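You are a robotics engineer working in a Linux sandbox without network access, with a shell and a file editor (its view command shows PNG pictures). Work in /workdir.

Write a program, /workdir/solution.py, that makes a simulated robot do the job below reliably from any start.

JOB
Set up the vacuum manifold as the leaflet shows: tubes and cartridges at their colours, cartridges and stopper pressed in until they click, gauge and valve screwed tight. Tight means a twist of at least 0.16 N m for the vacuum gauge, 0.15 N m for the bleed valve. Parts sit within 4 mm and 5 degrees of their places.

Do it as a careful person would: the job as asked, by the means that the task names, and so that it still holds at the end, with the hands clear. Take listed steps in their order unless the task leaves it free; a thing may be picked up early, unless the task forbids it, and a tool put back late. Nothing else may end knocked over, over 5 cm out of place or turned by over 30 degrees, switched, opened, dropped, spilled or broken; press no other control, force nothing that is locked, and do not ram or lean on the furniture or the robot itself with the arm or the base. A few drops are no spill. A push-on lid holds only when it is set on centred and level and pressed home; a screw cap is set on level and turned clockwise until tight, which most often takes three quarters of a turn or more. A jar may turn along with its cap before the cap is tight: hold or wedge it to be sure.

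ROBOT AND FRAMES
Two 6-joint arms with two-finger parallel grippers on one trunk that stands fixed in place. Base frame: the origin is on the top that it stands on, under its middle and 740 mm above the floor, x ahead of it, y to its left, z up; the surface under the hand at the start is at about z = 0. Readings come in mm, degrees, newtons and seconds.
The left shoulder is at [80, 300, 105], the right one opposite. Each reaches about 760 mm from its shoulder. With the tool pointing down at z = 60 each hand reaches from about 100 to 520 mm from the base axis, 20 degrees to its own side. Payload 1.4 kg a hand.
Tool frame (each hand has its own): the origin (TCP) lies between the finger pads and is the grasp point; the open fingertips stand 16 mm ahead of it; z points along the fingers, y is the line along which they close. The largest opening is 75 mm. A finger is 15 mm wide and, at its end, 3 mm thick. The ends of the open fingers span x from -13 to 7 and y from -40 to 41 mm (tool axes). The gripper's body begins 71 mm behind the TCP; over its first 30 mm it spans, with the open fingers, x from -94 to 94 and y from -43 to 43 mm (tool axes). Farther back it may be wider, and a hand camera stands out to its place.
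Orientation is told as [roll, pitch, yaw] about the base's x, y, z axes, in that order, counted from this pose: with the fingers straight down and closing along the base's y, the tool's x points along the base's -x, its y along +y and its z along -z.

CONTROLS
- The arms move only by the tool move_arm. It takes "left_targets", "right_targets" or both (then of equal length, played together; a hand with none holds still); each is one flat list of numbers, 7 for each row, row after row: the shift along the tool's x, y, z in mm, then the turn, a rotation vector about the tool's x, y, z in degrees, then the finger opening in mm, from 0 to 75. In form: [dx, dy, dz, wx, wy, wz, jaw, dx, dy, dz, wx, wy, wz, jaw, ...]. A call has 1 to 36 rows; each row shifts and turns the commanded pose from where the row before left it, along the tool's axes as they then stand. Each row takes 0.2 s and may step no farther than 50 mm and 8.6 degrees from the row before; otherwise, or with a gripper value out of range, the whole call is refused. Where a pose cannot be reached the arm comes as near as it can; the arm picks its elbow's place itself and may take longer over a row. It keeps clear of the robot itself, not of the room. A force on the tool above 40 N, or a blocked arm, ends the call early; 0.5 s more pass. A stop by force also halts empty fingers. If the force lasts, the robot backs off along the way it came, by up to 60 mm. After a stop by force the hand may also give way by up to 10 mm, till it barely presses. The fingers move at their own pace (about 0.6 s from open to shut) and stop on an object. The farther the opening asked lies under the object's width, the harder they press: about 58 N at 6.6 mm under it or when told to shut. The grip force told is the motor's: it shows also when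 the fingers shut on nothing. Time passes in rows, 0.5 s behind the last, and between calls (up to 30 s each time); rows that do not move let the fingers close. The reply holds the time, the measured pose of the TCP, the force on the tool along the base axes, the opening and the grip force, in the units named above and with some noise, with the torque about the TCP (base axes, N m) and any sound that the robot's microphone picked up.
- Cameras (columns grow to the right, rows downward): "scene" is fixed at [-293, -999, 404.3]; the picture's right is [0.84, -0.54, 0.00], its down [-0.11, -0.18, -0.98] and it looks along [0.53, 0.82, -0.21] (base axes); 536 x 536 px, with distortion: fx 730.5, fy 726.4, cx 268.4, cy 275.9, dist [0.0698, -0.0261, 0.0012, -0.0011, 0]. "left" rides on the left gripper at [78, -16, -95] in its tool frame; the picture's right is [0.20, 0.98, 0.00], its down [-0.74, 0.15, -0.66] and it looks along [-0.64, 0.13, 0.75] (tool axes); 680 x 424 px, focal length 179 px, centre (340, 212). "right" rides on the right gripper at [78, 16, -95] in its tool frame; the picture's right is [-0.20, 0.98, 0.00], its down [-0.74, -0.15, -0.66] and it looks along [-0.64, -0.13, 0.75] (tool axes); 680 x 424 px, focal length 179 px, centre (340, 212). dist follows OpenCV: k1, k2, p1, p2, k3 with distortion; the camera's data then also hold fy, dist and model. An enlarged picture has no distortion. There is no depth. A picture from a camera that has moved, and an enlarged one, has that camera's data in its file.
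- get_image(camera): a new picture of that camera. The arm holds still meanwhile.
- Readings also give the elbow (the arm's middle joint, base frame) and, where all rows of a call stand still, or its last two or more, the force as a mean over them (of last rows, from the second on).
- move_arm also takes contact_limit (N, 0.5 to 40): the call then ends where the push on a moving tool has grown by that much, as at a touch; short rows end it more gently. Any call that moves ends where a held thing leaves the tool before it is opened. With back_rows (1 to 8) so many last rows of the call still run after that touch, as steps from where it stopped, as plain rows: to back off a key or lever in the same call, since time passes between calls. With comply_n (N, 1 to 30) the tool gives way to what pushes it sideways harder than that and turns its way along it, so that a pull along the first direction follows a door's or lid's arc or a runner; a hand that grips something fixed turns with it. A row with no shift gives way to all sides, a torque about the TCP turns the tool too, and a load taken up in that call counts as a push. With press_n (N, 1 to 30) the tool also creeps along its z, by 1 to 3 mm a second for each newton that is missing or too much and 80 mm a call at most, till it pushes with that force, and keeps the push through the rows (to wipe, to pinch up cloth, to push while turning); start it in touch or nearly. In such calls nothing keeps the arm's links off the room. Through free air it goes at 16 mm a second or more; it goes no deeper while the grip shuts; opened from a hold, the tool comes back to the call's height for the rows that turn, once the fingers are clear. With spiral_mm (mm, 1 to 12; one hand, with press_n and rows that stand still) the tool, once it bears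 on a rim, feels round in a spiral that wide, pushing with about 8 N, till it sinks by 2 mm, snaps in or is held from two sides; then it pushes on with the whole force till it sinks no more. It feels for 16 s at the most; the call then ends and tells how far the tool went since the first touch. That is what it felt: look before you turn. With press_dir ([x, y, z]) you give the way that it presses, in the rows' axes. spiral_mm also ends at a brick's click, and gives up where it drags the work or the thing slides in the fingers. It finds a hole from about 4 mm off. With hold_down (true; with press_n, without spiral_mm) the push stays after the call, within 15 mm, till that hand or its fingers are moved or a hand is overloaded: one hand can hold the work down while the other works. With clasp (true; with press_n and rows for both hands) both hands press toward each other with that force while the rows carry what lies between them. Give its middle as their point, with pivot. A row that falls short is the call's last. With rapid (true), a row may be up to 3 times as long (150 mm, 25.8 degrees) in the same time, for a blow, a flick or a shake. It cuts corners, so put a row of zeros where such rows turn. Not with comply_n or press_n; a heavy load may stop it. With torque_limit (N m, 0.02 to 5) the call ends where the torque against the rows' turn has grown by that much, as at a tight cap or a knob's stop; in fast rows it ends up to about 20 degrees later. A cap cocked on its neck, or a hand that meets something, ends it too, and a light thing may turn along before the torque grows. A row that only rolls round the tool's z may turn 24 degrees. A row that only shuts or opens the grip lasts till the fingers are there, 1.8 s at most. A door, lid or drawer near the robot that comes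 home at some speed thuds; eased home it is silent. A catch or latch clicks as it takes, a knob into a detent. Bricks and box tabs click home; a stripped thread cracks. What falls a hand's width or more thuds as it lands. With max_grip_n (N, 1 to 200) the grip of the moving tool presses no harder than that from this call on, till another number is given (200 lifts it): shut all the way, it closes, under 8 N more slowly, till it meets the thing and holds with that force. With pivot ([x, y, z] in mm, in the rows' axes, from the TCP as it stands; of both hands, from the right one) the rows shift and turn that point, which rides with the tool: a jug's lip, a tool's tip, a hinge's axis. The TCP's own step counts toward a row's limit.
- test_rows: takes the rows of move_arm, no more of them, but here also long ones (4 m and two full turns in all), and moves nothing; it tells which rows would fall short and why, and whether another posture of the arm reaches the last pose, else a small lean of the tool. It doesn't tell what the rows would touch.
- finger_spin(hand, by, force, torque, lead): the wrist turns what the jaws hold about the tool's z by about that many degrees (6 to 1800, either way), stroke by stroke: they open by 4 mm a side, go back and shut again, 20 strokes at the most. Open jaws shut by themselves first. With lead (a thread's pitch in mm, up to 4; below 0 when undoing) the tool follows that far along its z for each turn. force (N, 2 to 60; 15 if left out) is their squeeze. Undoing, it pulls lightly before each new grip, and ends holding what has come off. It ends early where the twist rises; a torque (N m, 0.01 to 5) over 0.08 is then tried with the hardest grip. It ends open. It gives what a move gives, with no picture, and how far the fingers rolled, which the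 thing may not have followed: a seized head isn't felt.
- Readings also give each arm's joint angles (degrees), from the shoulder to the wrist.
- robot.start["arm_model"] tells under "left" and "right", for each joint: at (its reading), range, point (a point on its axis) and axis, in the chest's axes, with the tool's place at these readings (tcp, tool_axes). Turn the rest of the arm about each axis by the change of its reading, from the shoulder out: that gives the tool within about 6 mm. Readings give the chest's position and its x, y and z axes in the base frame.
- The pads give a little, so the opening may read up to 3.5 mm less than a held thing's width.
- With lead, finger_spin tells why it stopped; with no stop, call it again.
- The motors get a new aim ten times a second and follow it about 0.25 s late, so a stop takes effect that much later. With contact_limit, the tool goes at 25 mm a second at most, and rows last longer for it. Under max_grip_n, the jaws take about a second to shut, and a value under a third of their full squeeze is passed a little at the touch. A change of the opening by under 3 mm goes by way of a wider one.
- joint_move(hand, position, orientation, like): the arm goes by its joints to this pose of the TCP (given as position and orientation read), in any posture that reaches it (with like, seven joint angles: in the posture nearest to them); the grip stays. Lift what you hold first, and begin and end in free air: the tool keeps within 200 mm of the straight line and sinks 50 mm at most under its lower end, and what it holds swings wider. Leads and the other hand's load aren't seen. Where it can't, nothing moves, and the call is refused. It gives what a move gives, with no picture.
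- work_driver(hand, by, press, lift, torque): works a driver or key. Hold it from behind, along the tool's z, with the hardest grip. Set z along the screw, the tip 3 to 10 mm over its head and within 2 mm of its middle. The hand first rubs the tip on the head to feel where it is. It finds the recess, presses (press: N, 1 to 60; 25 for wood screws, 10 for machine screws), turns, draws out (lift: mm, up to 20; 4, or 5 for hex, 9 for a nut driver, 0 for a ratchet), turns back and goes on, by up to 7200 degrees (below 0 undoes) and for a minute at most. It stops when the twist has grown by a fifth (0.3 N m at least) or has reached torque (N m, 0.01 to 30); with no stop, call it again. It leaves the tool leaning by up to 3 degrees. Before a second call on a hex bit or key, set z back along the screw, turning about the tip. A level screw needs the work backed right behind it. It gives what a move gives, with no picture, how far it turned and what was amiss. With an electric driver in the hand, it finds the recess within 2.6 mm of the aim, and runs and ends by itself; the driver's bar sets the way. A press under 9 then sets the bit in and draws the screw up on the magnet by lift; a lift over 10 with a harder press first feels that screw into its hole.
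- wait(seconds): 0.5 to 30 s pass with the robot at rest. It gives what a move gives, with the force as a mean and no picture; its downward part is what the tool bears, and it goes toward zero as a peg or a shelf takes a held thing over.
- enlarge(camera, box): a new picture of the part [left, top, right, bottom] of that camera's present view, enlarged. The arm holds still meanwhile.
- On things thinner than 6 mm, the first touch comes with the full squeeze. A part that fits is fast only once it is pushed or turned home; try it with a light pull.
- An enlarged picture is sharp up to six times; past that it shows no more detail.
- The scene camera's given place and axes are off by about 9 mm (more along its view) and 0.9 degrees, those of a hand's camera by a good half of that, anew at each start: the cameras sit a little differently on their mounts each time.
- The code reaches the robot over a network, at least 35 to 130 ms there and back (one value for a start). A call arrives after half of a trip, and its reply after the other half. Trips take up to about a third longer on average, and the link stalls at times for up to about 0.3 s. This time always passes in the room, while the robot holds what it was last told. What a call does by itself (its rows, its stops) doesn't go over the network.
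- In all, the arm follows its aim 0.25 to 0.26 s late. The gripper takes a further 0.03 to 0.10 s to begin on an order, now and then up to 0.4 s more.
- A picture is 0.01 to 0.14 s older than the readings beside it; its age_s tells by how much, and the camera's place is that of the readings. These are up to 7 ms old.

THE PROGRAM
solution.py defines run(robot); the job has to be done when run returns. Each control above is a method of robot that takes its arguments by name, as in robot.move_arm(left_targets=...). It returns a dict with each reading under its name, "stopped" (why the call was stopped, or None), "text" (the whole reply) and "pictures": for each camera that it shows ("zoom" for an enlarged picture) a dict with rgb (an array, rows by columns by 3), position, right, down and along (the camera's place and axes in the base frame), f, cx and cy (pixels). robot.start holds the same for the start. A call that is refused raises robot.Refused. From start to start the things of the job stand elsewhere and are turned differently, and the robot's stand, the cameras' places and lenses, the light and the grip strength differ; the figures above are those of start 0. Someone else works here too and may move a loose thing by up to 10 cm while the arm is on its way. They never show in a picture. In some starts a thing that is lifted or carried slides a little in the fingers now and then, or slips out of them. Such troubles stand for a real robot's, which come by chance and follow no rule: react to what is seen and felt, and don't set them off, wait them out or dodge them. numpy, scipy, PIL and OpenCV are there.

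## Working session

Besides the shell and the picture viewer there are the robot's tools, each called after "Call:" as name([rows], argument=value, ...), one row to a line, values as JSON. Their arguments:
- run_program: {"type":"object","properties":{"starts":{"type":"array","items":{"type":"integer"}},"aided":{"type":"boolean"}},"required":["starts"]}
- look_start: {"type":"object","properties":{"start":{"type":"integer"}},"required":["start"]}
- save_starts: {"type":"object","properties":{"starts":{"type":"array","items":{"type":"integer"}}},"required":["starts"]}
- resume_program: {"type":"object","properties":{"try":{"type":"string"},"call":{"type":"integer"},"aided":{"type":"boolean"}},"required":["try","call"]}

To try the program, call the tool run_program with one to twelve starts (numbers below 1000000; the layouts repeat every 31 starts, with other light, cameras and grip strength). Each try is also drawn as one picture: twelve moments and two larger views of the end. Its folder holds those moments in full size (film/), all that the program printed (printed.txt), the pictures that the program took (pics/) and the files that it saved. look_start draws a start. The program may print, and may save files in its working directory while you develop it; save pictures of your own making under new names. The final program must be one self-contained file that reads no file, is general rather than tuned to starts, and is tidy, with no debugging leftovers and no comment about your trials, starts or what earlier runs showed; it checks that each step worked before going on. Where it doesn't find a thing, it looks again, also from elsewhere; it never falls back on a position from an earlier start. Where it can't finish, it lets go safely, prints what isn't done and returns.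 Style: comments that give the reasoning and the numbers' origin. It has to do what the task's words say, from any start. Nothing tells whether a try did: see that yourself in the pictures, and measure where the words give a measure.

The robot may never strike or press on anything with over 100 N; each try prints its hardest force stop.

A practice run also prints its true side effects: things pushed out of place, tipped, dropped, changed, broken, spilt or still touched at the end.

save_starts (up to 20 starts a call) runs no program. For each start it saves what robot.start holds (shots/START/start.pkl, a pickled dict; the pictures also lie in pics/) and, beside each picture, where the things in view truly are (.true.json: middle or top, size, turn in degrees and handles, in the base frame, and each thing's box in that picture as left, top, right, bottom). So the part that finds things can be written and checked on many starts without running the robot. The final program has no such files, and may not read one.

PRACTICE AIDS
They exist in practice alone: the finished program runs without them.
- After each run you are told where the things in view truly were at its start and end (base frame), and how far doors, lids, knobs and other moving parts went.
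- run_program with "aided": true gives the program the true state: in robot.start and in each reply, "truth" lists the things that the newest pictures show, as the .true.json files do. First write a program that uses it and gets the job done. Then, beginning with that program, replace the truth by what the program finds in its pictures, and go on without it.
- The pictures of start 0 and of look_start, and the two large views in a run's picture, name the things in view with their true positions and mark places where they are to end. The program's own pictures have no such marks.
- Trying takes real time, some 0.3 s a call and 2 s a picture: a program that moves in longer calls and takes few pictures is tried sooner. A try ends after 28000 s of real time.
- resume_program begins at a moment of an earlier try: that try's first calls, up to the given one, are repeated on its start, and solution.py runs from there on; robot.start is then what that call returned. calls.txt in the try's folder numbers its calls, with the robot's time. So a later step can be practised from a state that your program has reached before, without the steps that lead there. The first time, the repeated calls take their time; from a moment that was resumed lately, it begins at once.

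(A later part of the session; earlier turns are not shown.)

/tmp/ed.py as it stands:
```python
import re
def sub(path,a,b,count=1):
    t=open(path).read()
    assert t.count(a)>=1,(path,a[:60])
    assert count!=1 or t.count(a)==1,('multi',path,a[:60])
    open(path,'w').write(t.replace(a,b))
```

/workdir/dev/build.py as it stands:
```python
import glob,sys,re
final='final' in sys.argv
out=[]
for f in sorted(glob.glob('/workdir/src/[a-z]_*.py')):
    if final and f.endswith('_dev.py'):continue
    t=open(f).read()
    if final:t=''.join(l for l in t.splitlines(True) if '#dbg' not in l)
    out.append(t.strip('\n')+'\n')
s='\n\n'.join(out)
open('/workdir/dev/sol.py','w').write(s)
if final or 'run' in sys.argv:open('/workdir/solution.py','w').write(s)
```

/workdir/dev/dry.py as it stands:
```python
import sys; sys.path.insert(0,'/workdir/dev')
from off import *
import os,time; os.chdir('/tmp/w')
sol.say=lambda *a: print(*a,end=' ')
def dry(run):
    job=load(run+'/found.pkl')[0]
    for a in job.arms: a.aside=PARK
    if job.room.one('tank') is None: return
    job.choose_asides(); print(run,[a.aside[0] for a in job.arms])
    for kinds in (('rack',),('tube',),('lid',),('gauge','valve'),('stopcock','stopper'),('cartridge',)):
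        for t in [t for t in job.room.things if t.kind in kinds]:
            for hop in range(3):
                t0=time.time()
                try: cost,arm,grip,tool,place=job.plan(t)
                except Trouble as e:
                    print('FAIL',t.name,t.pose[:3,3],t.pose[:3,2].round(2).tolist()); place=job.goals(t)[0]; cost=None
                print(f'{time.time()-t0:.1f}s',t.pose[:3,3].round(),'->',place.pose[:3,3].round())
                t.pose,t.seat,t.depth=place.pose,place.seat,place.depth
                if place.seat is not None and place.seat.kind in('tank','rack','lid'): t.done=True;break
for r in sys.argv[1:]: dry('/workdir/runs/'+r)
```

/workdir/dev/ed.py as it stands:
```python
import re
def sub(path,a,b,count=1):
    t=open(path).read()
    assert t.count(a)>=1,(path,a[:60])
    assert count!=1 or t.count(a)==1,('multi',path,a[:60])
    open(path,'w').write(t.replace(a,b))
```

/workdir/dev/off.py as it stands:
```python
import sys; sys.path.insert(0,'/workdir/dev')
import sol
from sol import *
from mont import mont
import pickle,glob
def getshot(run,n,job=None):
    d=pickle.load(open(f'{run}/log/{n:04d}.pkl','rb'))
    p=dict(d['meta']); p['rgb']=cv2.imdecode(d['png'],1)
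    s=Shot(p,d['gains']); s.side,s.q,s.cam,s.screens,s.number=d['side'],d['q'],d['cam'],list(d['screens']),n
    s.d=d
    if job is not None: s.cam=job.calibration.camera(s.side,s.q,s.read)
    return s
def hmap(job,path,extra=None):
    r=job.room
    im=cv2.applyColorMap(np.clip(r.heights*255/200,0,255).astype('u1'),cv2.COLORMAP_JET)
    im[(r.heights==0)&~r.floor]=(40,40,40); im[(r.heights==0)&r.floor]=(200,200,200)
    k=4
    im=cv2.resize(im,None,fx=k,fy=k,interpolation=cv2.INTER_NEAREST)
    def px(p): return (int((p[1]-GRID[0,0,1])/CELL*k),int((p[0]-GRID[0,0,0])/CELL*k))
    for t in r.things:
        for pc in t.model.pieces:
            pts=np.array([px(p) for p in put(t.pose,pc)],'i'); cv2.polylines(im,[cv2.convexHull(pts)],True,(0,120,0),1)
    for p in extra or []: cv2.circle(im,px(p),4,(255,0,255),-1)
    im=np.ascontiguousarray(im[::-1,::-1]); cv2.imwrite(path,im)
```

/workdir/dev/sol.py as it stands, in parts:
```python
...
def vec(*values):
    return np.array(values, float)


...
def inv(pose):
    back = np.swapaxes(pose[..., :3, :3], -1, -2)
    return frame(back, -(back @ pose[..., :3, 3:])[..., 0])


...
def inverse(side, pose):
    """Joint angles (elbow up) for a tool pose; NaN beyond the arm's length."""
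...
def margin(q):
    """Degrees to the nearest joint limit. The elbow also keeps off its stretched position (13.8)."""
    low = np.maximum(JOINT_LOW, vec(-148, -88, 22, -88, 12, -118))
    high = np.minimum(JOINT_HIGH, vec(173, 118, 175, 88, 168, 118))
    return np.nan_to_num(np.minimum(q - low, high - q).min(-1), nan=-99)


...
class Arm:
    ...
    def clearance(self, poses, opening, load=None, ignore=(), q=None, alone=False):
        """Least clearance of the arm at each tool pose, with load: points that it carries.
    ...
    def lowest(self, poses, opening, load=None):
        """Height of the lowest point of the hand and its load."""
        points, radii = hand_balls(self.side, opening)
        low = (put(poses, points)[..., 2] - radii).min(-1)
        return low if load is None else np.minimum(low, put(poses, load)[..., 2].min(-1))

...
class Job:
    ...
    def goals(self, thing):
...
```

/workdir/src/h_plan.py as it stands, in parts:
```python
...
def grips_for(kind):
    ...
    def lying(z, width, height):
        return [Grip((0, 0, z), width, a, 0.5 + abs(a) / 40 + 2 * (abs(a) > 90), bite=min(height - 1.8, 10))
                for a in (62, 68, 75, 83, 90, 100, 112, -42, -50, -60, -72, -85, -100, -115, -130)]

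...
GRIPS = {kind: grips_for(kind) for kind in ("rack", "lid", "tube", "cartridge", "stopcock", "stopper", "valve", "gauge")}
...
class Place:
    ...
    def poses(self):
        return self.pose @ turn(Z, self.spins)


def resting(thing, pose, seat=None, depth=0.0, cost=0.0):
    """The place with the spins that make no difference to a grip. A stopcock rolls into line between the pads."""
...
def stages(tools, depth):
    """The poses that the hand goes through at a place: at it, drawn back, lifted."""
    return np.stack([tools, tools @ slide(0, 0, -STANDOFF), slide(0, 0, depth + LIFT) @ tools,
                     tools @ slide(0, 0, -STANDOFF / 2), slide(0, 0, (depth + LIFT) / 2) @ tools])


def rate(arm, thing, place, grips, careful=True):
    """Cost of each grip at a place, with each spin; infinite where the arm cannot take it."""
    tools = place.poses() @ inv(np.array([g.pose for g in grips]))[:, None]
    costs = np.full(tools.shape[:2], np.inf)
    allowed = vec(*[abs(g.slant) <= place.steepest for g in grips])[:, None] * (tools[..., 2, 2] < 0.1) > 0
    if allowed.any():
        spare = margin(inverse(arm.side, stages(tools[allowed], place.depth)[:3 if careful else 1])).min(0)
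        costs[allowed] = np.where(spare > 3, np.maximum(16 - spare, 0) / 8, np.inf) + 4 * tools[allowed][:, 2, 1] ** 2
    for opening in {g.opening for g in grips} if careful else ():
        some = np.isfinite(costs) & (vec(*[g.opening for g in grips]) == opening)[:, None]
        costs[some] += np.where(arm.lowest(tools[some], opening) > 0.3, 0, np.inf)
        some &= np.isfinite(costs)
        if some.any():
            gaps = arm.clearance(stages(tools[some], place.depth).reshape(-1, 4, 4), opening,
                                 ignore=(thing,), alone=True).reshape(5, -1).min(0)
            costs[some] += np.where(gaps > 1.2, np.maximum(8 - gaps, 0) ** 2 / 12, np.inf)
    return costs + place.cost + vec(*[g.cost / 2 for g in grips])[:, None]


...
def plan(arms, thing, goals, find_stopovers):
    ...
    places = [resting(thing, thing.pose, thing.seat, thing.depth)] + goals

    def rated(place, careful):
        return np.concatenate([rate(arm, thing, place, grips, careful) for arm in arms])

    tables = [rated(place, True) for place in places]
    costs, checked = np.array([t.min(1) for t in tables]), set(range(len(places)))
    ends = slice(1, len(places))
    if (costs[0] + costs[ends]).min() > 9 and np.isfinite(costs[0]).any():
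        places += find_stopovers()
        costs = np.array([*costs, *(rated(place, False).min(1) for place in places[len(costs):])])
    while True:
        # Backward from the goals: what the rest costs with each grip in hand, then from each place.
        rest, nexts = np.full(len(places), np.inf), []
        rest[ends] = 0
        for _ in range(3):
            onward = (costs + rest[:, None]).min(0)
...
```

```bash
cd /workdir; python3 - <<'EOF'
import sys; sys.path.insert(0,'/workdir/dev')
from ed import sub
H='/workdir/src/h_plan.py'
sub(H,'''0.5 + abs(a) / 40 + 2 * (abs(a) > 90), bite=min(height - 1.8, 10))
                for a in (62, 68, 75, 83, 90, 100, 112, -42, -50, -60, -72, -85, -100, -115, -130)]''',
'''1.0, bite=min(height - 1.8, 10))
                for a in (62, 68, 75, 83, 92, 103, 115, 127, 138, -42, -50, -60, -70, -80, -92, -105, -117)]''')
sub(H,'''    return costs + place.cost + vec(*[g.cost / 2 for g in grips])[:, None]''',
'''    # Held at a flat angle over a hole, a thing would have the camera below the hole's rim.
    flat = [max(min(abs(g.slant), 95) - 62, 0) ** 2 / 80 * (place.seat is not None) for g in grips]
    return costs + place.cost + (vec(*[g.cost / 2 for g in grips]) + flat)[:, None]''')
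sub(H,'.min() > 9 and','.min() > 6.5 and')
t=open('/workdir/dev/dry.py').read()
t=t.replace("place=job.goals(t)[0]; cost=None","diag(job,t); place=job.goals(t)[0]; cost=None").replace("def dry(",'''def diag(job,t):
    pl=resting(t,t.pose,t.seat,t.depth); out=[]
    for arm in job.arms:
        for g in GRIPS[t.kind]:
            tools=pl.poses()@inv(g.pose); st=stages(tools,pl.depth)
            m=margin(inverse(arm.side,st)).min(0); low=arm.lowest(tools,g.opening)
            gap=arm.clearance(st.reshape(-1,4,4),g.opening,ignore=(t,),alone=True).reshape(5,-1)
            for k in range(len(m)):
                if low[k]>-6: out.append((min((m[k]-3)/2,gap[:,k].min()-1.2,low[k]-.3),arm.name,g.slant,int(pl.spins[k]),round(float(m[k])),gap[:3,k].round().tolist(),round(float(low[k]),1)))
    for o in sorted(out,key=lambda o:-o[0])[:3]: print('      ',o[1:])
def dry(''')
t=t.replace("print(f'{time.time()-t0:.1f}s',","if cost is None or cost>6: print(f'{time.time()-t0:.1f}s',cost and round(cost,1),t.name,arm.name,grip.slant,").replace("sol.say=lambda *a: print(*a,end=' ')","sol.say=lambda *a: None")
open('/workdir/dev/dry.py','w').write(t)
EOF
python3 dev/build.py; python3 dev/dry.py 013_start10 013_start9; grep stopper runs/013_start10/say.txt
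```

```text
/workdir/runs/013_start10 [np.float64(-75.0), np.float64(-75.0)]
1.3s 8.5 stopcock left 138 [197. 123.   5.] -> [186. 158.   6.]
FAIL stopcock [ 129.2 -284.2    5.4] [1.0, 0.04, 0.02]
       ('right', 75, 172, 17, [-1.0, 19.0, -1.0], -1.3)
       ('right', 83, 164, 18, [2.0, 16.0, 2.0], -3.6)
       ('right', 75, 164, 16, [-4.0, 28.0, 10.0], -3.6)
1.5s None stopcock right -42 [ 129. -284.    5.] -> [303. 188. 113.]
FAIL stopcock [224.3 -63.7   6. ] [0.97, 0.26, 0.0]
       ('left', 127, 155, 28, [-7.0, 1.0, -7.0], -5.9)
       ('right', 127, 155, 34, [-7.0, 1.0, -7.0], -5.9)
       ('left', 138, 155, 18, [-8.0, 8.0, -2.0], -5.9)
1.6s None stopcock right -42 [224. -64.   6.] -> [302. 154. 113.]
0.9s 11.2 stopcock right 92 [ 511. -205.    5.] -> [ 147. -139.    6.]
1.0s 9.6 stopcock right 92 [ 429. -359.    6.] -> [ 175. -226.    6.]
FAIL stopper [ 485.3 -498.9    7.3] [0.8, -0.59, 0.0]
       ('right', 103, 172, 12, [-12.0, -3.0, -12.0], -0.2)
       ('right', 103, 180, 17, [-13.0, -5.0, -8.0], 1.8)
       ('right', 115, 155, 33, [-13.0, -7.0, -13.0], -3.8)
0.8s None stopper right 62 [ 485. -499.    7.] -> [299.  18. 113.]
FAIL purple cartridge [ 346.2 -248.9    5.1] [0.05, 1.0, 0.05]
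       ('right', 138, 188, 17, [1.0, 8.0, 3.0], -1.6)
       ('right', 127, 188, 23, [0.0, 14.0, 3.0], -1.7)
       ('right', 115, 188, 24, [2.0, 14.0, 3.0], -1.7)
0.9s None purple cartridge right 37.5 [ 346. -249.    5.] -> [300.  52. 154.]
1.0s 8.2 yellow cartridge right 115 [ 350. -130.    8.] -> [128.  80.   7.]
/workdir/runs/013_start9 [np.float64(-75.0), np.float64(-75.0)]
0.6s 6.6 red tube left 52.5 [511. -74.   4.] -> [320. 295.  24.]
0.2s 7.9 lid left 15.0 [491. 544.  -1.] -> [100. 631.   0.]
FAIL gauge [154.  -25.2  52.5] [0.01, 0.01, -1.0]
       ('right', 180, 310, 27, [10.0, 40.0, 24.0], 3.4)
       ('left', 180, 130, 23, [10.0, 29.0, 24.0], 3.4)
       ('left', 180, 140, 23, [10.0, 17.0, 17.0], 3.3)
6.9s None gauge left 22.5 [154. -25.  52.] -> [363. 286. 128.]
FAIL stopcock [455.8 158.1   4.9] [0.72, 0.69, -0.01]
       ('left', 115, 180, 31, [-3.0, 1.0, -3.0], 0.1)
       ('left', 127, 188, 27, [-3.0, 4.0, -3.0], -2.4)
       ('left', 127, 196, 13, [-3.0, 3.0, -3.0], -4.8)
1.7s None stopcock left 22.5 [456. 158.   5.] -> [320. 295. 113.]
FAIL stopcock [477.2 103.6   4.8] [-0.7, 0.71, 0.01]
       ('left', -60, 16, 45, [-14.0, -11.0, -12.0], -4.3)
       ('left', 83, 188, -34, [-16.0, -14.0, -11.0], -2.0)
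       ('left', -80, -16, 34, [-8.0, -13.0, -14.0], -4.3)
1.4s None stopcock left 22.5 [477. 104.   5.] -> [320. 261. 113.]
0.8s 8.3 stopcock right 83 [ 133. -215.    6.] -> [320. 227. 113.]
FAIL stopcock [197.2 346.1   6.4] [0.99, -0.15, 0.0]
       ('left', 115, 172, 24, [-0.0, -1.0, -0.0], -0.7)
       ('left', 127, 164, 20, [-2.0, 5.0, -2.0], -3.1)
       ('left', -117, -16, 6, [-1.0, -1.0, -1.0], -3.1)
1.1s None stopcock right 83 [197. 346.   6.] -> [320. 193. 113.]
0.5s 8.0 green cartridge right 92 [ 357. -212.    7.] -> [ 74. 117.   7.]
FAIL purple cartridge [345.9 -77.8   6.7] [0.01, 1.0, 0.05]
       ('left', -80, 8, 5, [-6.0, 19.0, -6.0], -0.0)
       ('right', -80, 8, -9, [-6.0, 19.0, -6.0], -0.0)
       ('left', -70, 8, 20, [-6.0, -6.0, -6.0], -0.1)
0.8s None purple cartridge left 62 [346. -78.   7.] -> [319. 159. 154.]
[129]   fit 93 ('stopper', None) g0.57 n145 p0.97 [ 485.3 -498.9    7.3]
```

```bash
cd /workdir; ls; ls src dev runs; wc -l src/*; cat src/a_geo.py src/b_vision.py
```

```text
dev
pics
runs
shots
solution.py
src
start0
tmp
dev:
__pycache__
body.py
build.py
cal0.py
dry.py
ed.py
kin.py
m1.py
m2.py
m3.py
m4.py
m5.py
m6.py
m7.py
m8.py
meas.py
mont.py
off.py
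pfit.py
rect.py
rig0.py
sol.py
t1.py
t2.py
t3.py
t4.py
t5.py
t6.py
t7.py
vis.py

runs:
002_start1
003_start10
004_start10
005_start10
006_start10
007_start0
007_start15
007_start8
008_start0
008_start10
008_start41
009_start0
009_start15
009_start16
009_start2
009_start5
009_start7
009_start8
009_start9
010_start10
011_start0
011_start7
011_start9
012_start10
013_start0
013_start10
013_start15
013_start9

src:
a_geo.py
b_vision.py
c_parts.py
d_calib.py
e_room.py
f_arm.py
g_find.py
h_plan.py
j_job.py
y_dev.py
z_dev.py
   212 src/a_geo.py
   306 src/b_vision.py
   185 src/c_parts.py
   101 src/d_calib.py
   185 src/e_room.py
   277 src/f_arm.py
   489 src/g_find.py
   164 src/h_plan.py
   115 src/j_job.py
    89 src/y_dev.py
    15 src/z_dev.py
  2138 total
"""Sets up the vacuum manifold: rack, tubes, lid, gauge, valve, stopcocks, stopper, cartridges.

Everything is found with the two hand cameras, by fitting outlines of the parts to the pictures.
The large parts double as landmarks from which the errors of the arms' readings are estimated.
Lengths are mm, angles degrees, poses 4x4 matrices in the base frame.
"""
import heapq
import itertools
import math

import cv2
import numpy as np
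from scipy import ndimage
from scipy.spatial import ConvexHull
from scipy.spatial.transform import Rotation

cv2.setNumThreads(1)

# ---------------------------------------------------------------------------------------------
# Geometry. Most helpers also take stacks of poses.

X, Y, Z = np.eye(3)
EYE = np.eye(4)
norm = np.linalg.norm


def vec(*values):
    return np.array(values, float)


def unit(v):
    return v / np.maximum(norm(v, axis=-1, keepdims=True), 1e-12)


def frame(rotation, position):
    pose = np.zeros(np.broadcast_shapes(np.shape(rotation)[:-2], np.shape(position)[:-1]) + (4, 4))
    pose[..., :3, :3], pose[..., :3, 3], pose[..., 3, 3] = rotation, position, 1
    return pose


def slide(*offset):
    """Translation, by a vector or by three numbers."""
    return frame(np.eye(3), offset[0] if len(offset) == 1 else offset)


def turn(axis, angle, centre=None):
    """Rotation about a unit axis through the origin or the given centre."""
    k, a = np.cross(np.eye(3), axis), np.radians(angle)[..., None, None]
    pose = frame(np.eye(3) + np.sin(a) * k + (1 - np.cos(a)) * (k @ k), np.zeros(3))
    return pose if centre is None else slide(centre) @ pose @ slide(-centre)


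def inv(pose):
    back = np.swapaxes(pose[..., :3, :3], -1, -2)
    return frame(back, -(back @ pose[..., :3, 3:])[..., 0])


def put(pose, points):
    """One point or a list of points, carried by a pose."""
    points = np.asarray(points, float)
    if points.ndim == 1:
        return pose[..., :3, :3] @ points + pose[..., :3, 3]
    return points @ np.swapaxes(pose[..., :3, :3], -1, -2) + pose[..., None, :3, 3]


def exp6(x):
    """Pose from a shift and a rotation vector (radians)."""
    return frame(Rotation.from_rotvec(np.array(x, float)[..., 3:]).as_matrix(), x[..., :3])


def log6(pose):
    return np.concatenate([pose[..., :3, 3], Rotation.from_matrix(pose[..., :3, :3]).as_rotvec()], -1)


def adjoint(pose):
    """Carries small motions (shift, rotation) from the pose's own frame to the outer one."""
    out, r = np.zeros(pose.shape[:-2] + (6, 6)), pose[..., :3, :3]
    out[..., :3, :3] = out[..., 3:, 3:] = r
    out[..., :3, 3:] = np.cross(pose[..., :3, 3:], r, axis=-2)
    return out


def sigmas(*values):
    """Three lengths and three angles as a vector in mm and radians."""
    return np.r_[values[:3], np.radians(values[3:])]


def angle_between(a, b):
    return np.degrees(np.arccos(np.clip((unit(a) * unit(b)).sum(-1), -1, 1)))


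def wrap(angle):
    return (angle + 180) % 360 - 180


def heading(v):
    return math.degrees(math.atan2(v[1], v[0]))


def upright(x, y, z, yaw):
    return slide(x, y, z) @ turn(Z, yaw)


def levelled(pose, z):
    """The upright pose at height z that is nearest to the given one."""
    return upright(pose[0, 3], pose[1, 3], z, heading(pose[:3, 0]))


def align(a, b):
    """The smallest rotation that takes direction a to direction b."""
    return turn(unit(np.cross(a, b)), angle_between(a, b))


def between(a, b, count):
    """Poses on the straight way from a (left out) to b."""
    t = np.arange(1, count + 1)[:, None] / count
    spin = Rotation.from_rotvec(t * log6(inv(a) @ b)[3:]).as_matrix()
    return frame(a[:3, :3] @ spin, a[:3, 3] + t * (b[:3, 3] - a[:3, 3]))


def distance(a, b):
    """How far apart two poses are: mm, degrees."""
    x = log6(inv(a) @ b)
    return norm(x[..., :3], axis=-1), np.degrees(norm(x[..., 3:], axis=-1))


def corners(lo, hi):
    return np.array(list(itertools.product(*zip(lo, hi))), float)


def hull(points):
    """Outward planes (normal, offset) of the convex hull."""
    return np.unique(ConvexHull(points).equations.round(5), axis=0)


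def hidden(points, eye, solids, shrink=0.25):
    """Which points have one of the convex solids between them and the eye."""
    out = np.zeros(len(points), bool)
    for planes in solids:
        a = points @ planes[:, :3].T + planes[:, 3] + shrink
        b = (eye - points) @ planes[:, :3].T
        t = -a / np.where(abs(b) < 1e-9, 1e-9, b)
        out |= np.maximum(np.where(b < 0, t, 0).max(1), 0) < np.minimum(np.where(b >= 0, t, 1).min(1), 1)
    return out


# ---------------------------------------------------------------------------------------------
# Arm kinematics. Link lengths and joint ranges are those of the robot's arm_model.
# side is +1 for the left arm and -1 for the right, which is its mirror image.

JOINT_LOW = vec(-148, -88, 2, -88, 2, -118)
JOINT_HIGH = vec(173, 118, 175, 88, 178, 118)
UPPER_ARM, FOREARM, FOREARM_RISE, WRIST = 264.0, 245.0, 60.0, 74.0
FLANGE_TO_TOOL = slide(166.3, 0, -43.96) @ turn(Y, 90)
TOOL_DOWN = turn(Y, 180)


def arm_base(side):
    return vec(60, 300 * side, 105)


def joint_axes(side):
    """Each joint's axis in the frame of the link that it moves."""
    return [-side * Z, Y, Y, Y, side * Z, -side * X]


def links(side, q):
    """Frames of the six links, each with its origin on its joint, and of the tool."""
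    offsets = [arm_base(side), (20, 0, 0), (0, 0, UPPER_ARM), (FOREARM, 0, FOREARM_RISE), (WRIST, 0, 0), (0, 0, 0)]
    angles = np.moveaxis(q - vec(0, 0, 90, 0, 90, 0), -1, 0)
    frames = [EYE]
    for offset, axis, angle in zip(offsets, joint_axes(side), angles):
        frames.append(frames[-1] @ slide(offset) @ turn(axis, angle))
    return frames[1:] + [frames[-1] @ FLANGE_TO_TOOL]


def forward(side, q):
    return links(side, q)[6]


def inverse(side, pose):
    """Joint angles (elbow up) for a tool pose; NaN beyond the arm's length."""
    flange = pose @ inv(FLANGE_TO_TOOL)
    w = flange[..., :3, 3] - arm_base(side)
    swing = np.arctan2(w[..., 1], w[..., 0])
    r = turn(Z, -np.degrees(swing)) @ flange
    pitch = np.arctan2(-r[..., 2, 0], r[..., 0, 0])
    pitch = np.where(pitch < -2, pitch + 2 * np.pi, pitch)
    out = np.hypot(w[..., 0], w[..., 1]) - 20 - WRIST * np.cos(pitch)
    up = w[..., 2] + WRIST * np.sin(pitch)
    length = math.hypot(FOREARM, FOREARM_RISE)
    cosine = (out ** 2 + up ** 2 - UPPER_ARM ** 2 - length ** 2) / (2 * UPPER_ARM * length)
    bend = np.arccos(np.where(abs(cosine) <= 1, cosine, np.nan))
    shoulder = np.arctan2(out, up) - np.arctan2(length * np.sin(bend), UPPER_ARM + length * np.cos(bend))
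    elbow = bend + math.atan2(FOREARM_RISE, FOREARM)
    return np.degrees(np.stack([-side * swing, shoulder, elbow, pitch - shoulder - elbow + np.pi / 2,
                                side * np.arcsin(np.clip(r[..., 1, 0], -1, 1)) + np.pi / 2,
                                -side * np.arctan2(-r[..., 1, 2], r[..., 1, 1])], -1))


def margin(q):
    """Degrees to the nearest joint limit. The elbow also keeps off its stretched position (13.8)."""
    low = np.maximum(JOINT_LOW, vec(-148, -88, 22, -88, 12, -118))
    high = np.minimum(JOINT_HIGH, vec(173, 118, 175, 88, 168, 118))
    return np.nan_to_num(np.minimum(q - low, high - q).min(-1), nan=-99)


def nominal_camera(side):
    """Pose of the hand's camera in the tool frame, from the robot's description."""
    u, _, v = np.linalg.svd(np.array([[0.203 * side, 0.9792, 0], [-0.7384, 0.153 * side, -0.6568],
                                      [-0.6432, 0.1332 * side, 0.7541]]).T)
    return frame(u @ v, (78.3, -16.3 * side, -94.7))
# ---------------------------------------------------------------------------------------------
# Pictures and the fitting of outlines

COLOURS = ("red", "yellow", "green", "blue", "purple")  # from left to right in the leaflet

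# Hue, its tolerance and the least saturation of each paint. The table has the blue bands' hue
# at less than half their saturation.
PAINTS = {"red": (0, 11, 0.45), "orange": (22, 9, 0.45), "yellow": (42, 13, 0.5), "green": (137, 30, 0.35),
          "blue": (219, 14, 0.6), "purple": (272, 24, 0.35)}


class Shot:
    """A picture, white-balanced, with its camera and the layers that are derived from it."""

    def __init__(self, picture, gains):
        self.rgb, self.gains, self.f = picture["rgb"], gains, picture["f"]
        self.centre = vec(picture["cx"], picture["cy"]) - 0.5
        self.size = vec(*self.rgb.shape[1::-1])
        u, _, v = np.linalg.svd(np.array([picture["right"], picture["down"], picture["along"]]).T)
        self.read = frame(u @ v, picture["position"])
        self.cam = self.read
        self.screens = []  # convex solids, in the camera's frame, that hide what lies behind them
        self.cache = {}

    def pixels(self, local):
        return self.centre + self.f * local[..., :2] / np.maximum(local[..., 2:], 1)

    def project(self, points):
        return self.pixels(put(inv(self.cam), points))

    def inside(self, uv, border=0):
        return (uv >= border).all(-1) & (uv < self.size - 1 - border).all(-1)

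    def sees(self, points, border=0):
        local = put(inv(self.cam), points)
        return (local[:, 2] > 20) & self.inside(self.pixels(local), border) & ~hidden(
            local, np.zeros(3), self.screens, -1.0)

    def on_plane(self, uv, z):
        """Where the sight lines through the pixels meet the height z."""
        flat = (np.asarray(uv, float) - self.centre) / self.f
        rays = np.concatenate([flat, np.ones_like(flat[..., :1])], -1) @ self.cam[:3, :3].T
        return self.cam[:3, 3] + rays * (z - self.cam[2, 3]) / np.minimum(rays[..., 2:], -1e-3)

    def sample(self, layer, uv):
        ij = np.clip(np.rint(uv), 0, self.size - 1).astype(int)
        return layer[ij[..., 1], ij[..., 0]]

    def cached(self, key, make):
        if key not in self.cache:
            self.cache[key] = make()
        return self.cache[key]

    @property
    def image(self):
        return self.cached("image", lambda: cv2.GaussianBlur(self.rgb * self.gains.astype("f"), (0, 0), 0.7))

    @property
    def hsv(self):
        return self.cached("hsv", lambda: cv2.cvtColor(self.image + 4, cv2.COLOR_RGB2HSV))

    @property
    def blueness(self):
        """About 0.3 on the table, in its shadows too, and 0 on what is grey."""
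        return self.cached("blueness", lambda: np.log((self.image[..., 2] + 4) / (self.image[..., 0] + 4)))

    @property
    def shade(self):
        """Brightness relative to the table nearby, which takes out exposure and broad shadows."""
        def make():
            grey = self.image.mean(2) + 4
            table = self.mask("table")[::8, ::8].astype("f")
            total = cv2.GaussianBlur(table * grey[::8, ::8], (0, 0), 5) + 0.02 * np.median(grey)
            return grey / cv2.resize(total / (cv2.GaussianBlur(table, (0, 0), 5) + 0.02), grey.shape[::-1])
        return self.cached("shade", make)

    def mask(self, paint):
        def make():
            hue, saturation = self.hsv[..., 0], self.hsv[..., 1]
            if paint in PAINTS:
                middle, width, least = PAINTS[paint]
                return (abs(wrap(hue - middle)) < width) & (saturation > least) & (self.hsv[..., 2] > 40)
            if paint == "table":
                return (abs(hue - 210) < 22) & (saturation > 0.13) & (saturation < 0.58) & (self.hsv[..., 2] > 45)
            if paint == "bare":  # shiny things mirror the table's colour, but are not as even
                grey = np.log(self.image.mean(2) + 4)
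                slope = np.hypot(*(cv2.Sobel(grey, -1, a, 1 - a, scale=1 / 8) for a in (1, 0)))
                return cv2.morphologyEx((self.mask("table") & (slope < 0.04)).astype("u1"), cv2.MORPH_OPEN,
                                        np.ones((6, 6), "u1")) > 0
            if paint == "white":
                return (saturation < 0.17) & (self.shade > 1.12)
            return (abs(self.blueness) < 0.14) & (self.shade < 0.78)
        return self.cached(paint, make)

    def layer(self, name):
        """What edges are sought in. For ribbed parts it is a matte, in which the ribs vanish."""
        def make():
            if name == "brass":
                matte = np.clip(0.15 - self.blueness / 0.7, 0, 1)
            else:
                matte = np.clip(np.maximum((self.blueness - 0.05) / 0.15, (self.shade - 0.7) / 0.3), 0, 1)
            return np.repeat(cv2.GaussianBlur(120 * matte, (0, 0), 0.8)[..., None], 3, 2).astype("f")
        return self.image if name == "rgb" else self.cached(name, make)

    def edge_maps(self, name, step, faint=0.06):
        """Edge evidence (0..1) in eight directions, at every step-th pixel."""
        def make():
            small = cv2.resize(cv2.GaussianBlur(self.layer(name), (0, 0), 0.4 * step), None,
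                               fx=1 / step, fy=1 / step, interpolation=cv2.INTER_AREA)
            gx, gy = (cv2.Sobel(np.log(small + 25), -1, a, 1 - a, scale=0.25) for a in (1, 0))
            xx, yy, xy = (gx * gx).mean(2), (gy * gy).mean(2), (gx * gy).mean(2)
            energy = xx + yy + 1e-12
            strength, maps = energy / (energy + faint ** 2), []
            for a in np.arange(8) * np.pi / 4:
                m = strength * np.maximum(((xx - yy) * math.cos(a) + 2 * xy * math.sin(a)) / energy, 0) ** 2
                maps.append(0.5 * cv2.dilate(m, np.ones((3, 3), "u1")) + 0.5 * cv2.GaussianBlur(m, (0, 0), 0.8))
            return np.array(maps)
        return self.cached((name, step, faint), make)

    def blobs(self, paint, least, without=None):
        """Centres and areas of the patches of a paint."""
        mask = self.mask(paint) if without is None else self.mask(paint) & ~without
        _, _, stats, centres = cv2.connectedComponentsWithStats(mask.astype("u1"))
        keep = 1 + np.flatnonzero(stats[1:, 4] >= least)
        return centres[keep], stats[keep, 4]


class Model:
    """A thing's shape, built from boxes and cones: edges to fit, paints to check, room that it takes."""

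    def __init__(self, gap, layer="rgb", faint=2.0):
        self.gap, self.layer, self.faint = gap, layer, faint
        self.points, self.tangents, self.cones = [], [], []
        self.pieces, self.solids = [], []  # corners of each convex piece; planes of the opaque ones
        self.contour = [] if layer == "rgb" else self.solids  # solids of which only the outer contour shows
        self.bulk = []  # (frame, half sizes, corner radius) of each piece, for clearances
        self.paints = []  # (points, their normals, paint, weight)

    def line(self, a, b, trim=0.8):
        a, b = vec(*a), vec(*b)
        length = norm(b - a)
        trim = min(trim, length / 4)
        steps = np.linspace(trim, length - trim, max(2, int(length / self.gap)))
        self.points.append(a + steps[:, None] * unit(b - a))
        self.tangents.append(np.tile(unit(b - a), (len(steps), 1)))

    def rectangle(self, x, y, z, length, width, trim=2.0):
        ends = [(x + a * length / 2, y + b * width / 2, z) for a, b in ((-1, -1), (1, -1), (1, 1), (-1, 1))]
        for a, b in zip(ends, ends[1:] + ends[:1]):
            self.line(a, b, trim)

    def ring(self, place, z, radius):
        a = np.linspace(0, 2 * np.pi, max(10, int(6.3 * radius / self.gap)), endpoint=False)
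        self.points.append(put(place, np.c_[radius * np.cos(a), radius * np.sin(a), 0 * a + z]))
        self.tangents.append(np.c_[-np.sin(a), np.cos(a), 0 * a] @ place[:3, :3].T)

    def piece(self, points, opaque):
        self.pieces.append(points)
        if opaque:
            self.solids.append(hull(points))

    def box(self, lo, hi, edges=True, opaque=True):
        lo, hi, ends = vec(*lo), vec(*hi), corners(lo, hi)
        self.piece(ends, opaque)
        self.bulk.append((slide((lo + hi) / 2), (hi - lo) / 2, 0.0))
        for i, k in itertools.product(range(8), (1, 2, 4)):
            if edges and not i & k and norm(ends[i] - ends[i | k]) > 5:
                self.line(ends[i], ends[i | k], 2)

    def cone(self, z0, z1, r0, r1=None, rims=(1, 1), place=EYE, opaque=True, paint=None):
        r1 = r0 if r1 is None else r1
        self.cones.append((place, z0, z1, r0, r1))
        a = np.arange(12) * np.pi / 6
        self.piece(put(place, np.vstack([np.c_[r * np.cos(a), r * np.sin(a), 0 * a + z]
                                         for r, z in ((r0, z0), (r1, z1))])), opaque)
        radius = max(r0, r1)
        self.bulk.append((place @ slide(0, 0, (z0 + z1) / 2), vec(radius, radius, (z1 - z0) / 2), radius))
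        for drawn, z, r in zip(rims, (z0, z1), (r0, r1)):
            if drawn:
                self.ring(place, z, r)
        if paint:
            normals = np.repeat(np.c_[np.cos(a), np.sin(a), 0 * a], 3, 0)
            spots = normals * r0 * 0.9 + np.outer(np.tile(np.linspace(z0, z1, 5)[1:-1], 12), Z)
            self.paints.append((put(place, spots), normals @ place[:3, :3].T, paint, 1 if paint == "white" else 3))

    def spots(self, points, normal, paint, weight):
        self.paints.append((np.array(points, float), np.tile(vec(*normal), (len(points), 1)), paint, weight))

    def edges(self, eye):
        """The edge points seen from the eye and their directions, with the cones' silhouettes."""
        points, tangents = list(self.points), list(self.tangents)
        for place, z0, z1, r0, r1 in self.cones:
            e, slope = put(inv(place), eye), (r1 - r0) / (z1 - z0)
            cosine = (r0 + slope * (e[2] - z0)) / math.hypot(e[0], e[1])
            if abs(cosine) < 1:
                count = max(2, int((z1 - z0) / self.gap))
                z = z0 + (z1 - z0) * (np.arange(count) + 0.5) / count
                for a in math.atan2(e[1], e[0]) + vec(1, -1) * math.acos(cosine):
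                    out = vec(math.cos(a), math.sin(a), 0)
                    points.append(put(place, np.outer(r0 + slope * (z - z0), out) + np.outer(z, Z)))
                    tangents.append(np.tile(place[:3, :3] @ unit(slope * out + Z), (count, 1)))
        points, tangents = np.vstack(points), np.vstack(tangents)
        seen = ~hidden(2 * points - eye, eye, self.contour) if self.contour else ~hidden(points, eye, self.solids)
        return points[seen], tangents[seen]


def outline(model, shot, pose):
    """The model's visible edge points: in its own frame, in pixels, and their normals in the picture."""
    local = inv(shot.cam) @ pose
    points, tangents = model.edges(inv(local)[:3, 3])
    ahead = put(local, points)
    uv = shot.pixels(ahead)
    along = shot.pixels(ahead + 0.1 * tangents @ local[:3, :3].T) - uv
    keep = (ahead[:, 2] > 20) & shot.inside(uv, 3) & (norm(along, axis=1) * ahead[:, 2] > 0.02 * shot.f)
    keep[keep] = ~hidden(ahead[keep], np.zeros(3), shot.screens, -1.0)
    along = unit(along[keep])
    return points[keep], uv[keep], np.c_[along[:, 1], -along[:, 0]]


def snap(image, uv, normals, reach):
    """For each point, the offset along its normal of the best edge within reach px, and its strength."""
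    step = 0.5 if reach < 5 else 1.0
    offsets, across = np.arange(-reach - 2, reach + 2.01, step), np.c_[-normals[:, 1], normals[:, 0]]
    profile = 0
    for side in (-1.5, 0, 1.5):
        at = ((uv + side * across)[:, None] + offsets[:, None] * normals[:, None]).astype("f")
        profile = profile + cv2.remap(image, at[..., 0], at[..., 1], cv2.INTER_LINEAR,
                                      borderMode=cv2.BORDER_REPLICATE) / 3
    k = int(1 / step)
    slope, offsets = norm(profile[:, 2 * k:] - profile[:, :-2 * k], axis=2) / 3.46, offsets[k:-k]
    peak = (slope[:, 1:-1] >= slope[:, 2:]) & (slope[:, 1:-1] > slope[:, :-2])
    score = np.where(peak, np.sqrt(slope[:, 1:-1]) * np.exp(-(offsets[1:-1] / reach) ** 2), 0)
    best, rows = score.argmax(1) + 1, np.arange(len(uv))
    a, b, c = slope[rows, best - 1], slope[rows, best], slope[rows, best + 1]
    fine = np.clip(0.5 * (a - c) / np.minimum(a - 2 * b + c, -1e-6), -0.5, 0.5)
    return offsets[best] + step * fine, np.where(score.max(1) > 0, b, 0)


def shifted(model, shot, pose, reach, step=2):
    """(score, pose) after the shift across the picture, within reach px, that best meets the edges."""
    points, uv, normals = outline(model, shot, pose)
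    if len(points) < 10:
        return 0.0, pose
    k = int(reach / step) + 1
    maps = np.pad(shot.edge_maps(model.layer, step), ((0, 0), (k + 1, k + 1), (k + 1, k + 1)))
    directions = np.rint(np.arctan2(normals[:, 1], normals[:, 0]) * 8 / np.pi).astype(int) % 8
    total = np.zeros((2 * k + 1, 2 * k + 1), "f")
    for d, (u, v) in zip(directions, np.rint((uv + 0.5) / step - 0.5).astype(int) + 1):
        total += maps[d, v:v + 2 * k + 1, u:u + 2 * k + 1]
    v, u = np.unravel_index(total.argmax(), total.shape)
    depth = np.median(put(inv(shot.cam) @ pose, points)[:, 2])
    return total.max() / len(points), slide(shot.cam[:3, :3] @ vec(u - k, v - k, 0) * step * depth / shot.f) @ pose


class Fit:
    """A fitted pose, the share of its edge points that meet an edge, their number, and its information."""

    def __init__(self, pose, good=0.0, count=0, information=None):
        self.pose, self.good, self.count, self.information = pose, good, count, information


def refine(model, shots, pose, prior, spread, axes=None, reaches=(8, 6, 4, 3, 2, 2)):
    """Robust least-squares fit of the outline to the pictures.

    The pose is drawn toward prior, with the given spread along and about the frame axes.
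    """
    carry = adjoint(inv(prior if axes is None else axes) @ prior) / spread[:, None]
    stiffness = carry.T @ carry
    for reach in reaches:
        rows, gaps, strengths = [], [], []
        for shot in shots:
            points, uv, normals = outline(model, shot, pose)
            if len(points):
                gap, strength = snap(shot.layer(model.layer), uv, normals, reach)
                local = inv(shot.cam) @ pose
                p = put(local, points)
                pull = (np.c_[normals, -(normals * p[:, :2]).sum(1) / p[:, 2]] * shot.f / p[:, 2:]) @ local[:3, :3]
                rows.append(np.c_[pull, np.cross(points, pull)])
                gaps.append(gap)
                strengths.append(strength)
        if sum(map(len, gaps)) < 10:
            return Fit(pose)
        rows, gaps, strengths = np.vstack(rows), np.concatenate(gaps), np.concatenate(strengths)
        trust = strengths ** 2 / (strengths ** 2 + 4 * model.faint ** 2) / max(1, 0.15 * reach ** 2)
        x, away = np.zeros(6), log6(inv(prior) @ pose)
        for scale in reach * vec(1, 0.6, 0.35, 0.25):
            weighted = rows.T * trust / (1 + ((gaps - rows @ x) / scale) ** 2) ** 2
            information = weighted @ rows + stiffness
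            x = np.linalg.solve(information, weighted @ gaps - stiffness @ away)
        pose = pose @ exp6(x)
    tolerance = np.maximum(1, (0.3 if model.layer == "rgb" else 0.6) * norm(rows[:, :3], axis=1))  # px
    met = (abs(gaps - rows @ x) < tolerance) & (strengths > model.faint)
    return Fit(pose, met.mean(), len(met), information)


def paint_score(model, shot, poses):
    """For each pose, how well the spots of the model that face the camera show their paints (0..1)."""
    total = weights = 0
    for points, normals, paint, weight in model.paints:
        world = put(poses, points)
        facing = (unit(shot.cam[:3, 3] - world) * (put(poses, points + normals) - world)).sum(-1)
        seen = shot.sees(world.reshape(-1, 3)).reshape(world.shape[:-1]) & ((facing > 0.2) | ~normals.any(1))
        total = total + weight * (shot.sample(shot.mask(paint), shot.project(world)) & seen).sum(-1) / np.maximum(
            seen.sum(-1), 3)
        weights = weights + weight * np.minimum(seen.sum(-1) / 3, 1)
    return total / np.maximum(weights, 1.5)
```

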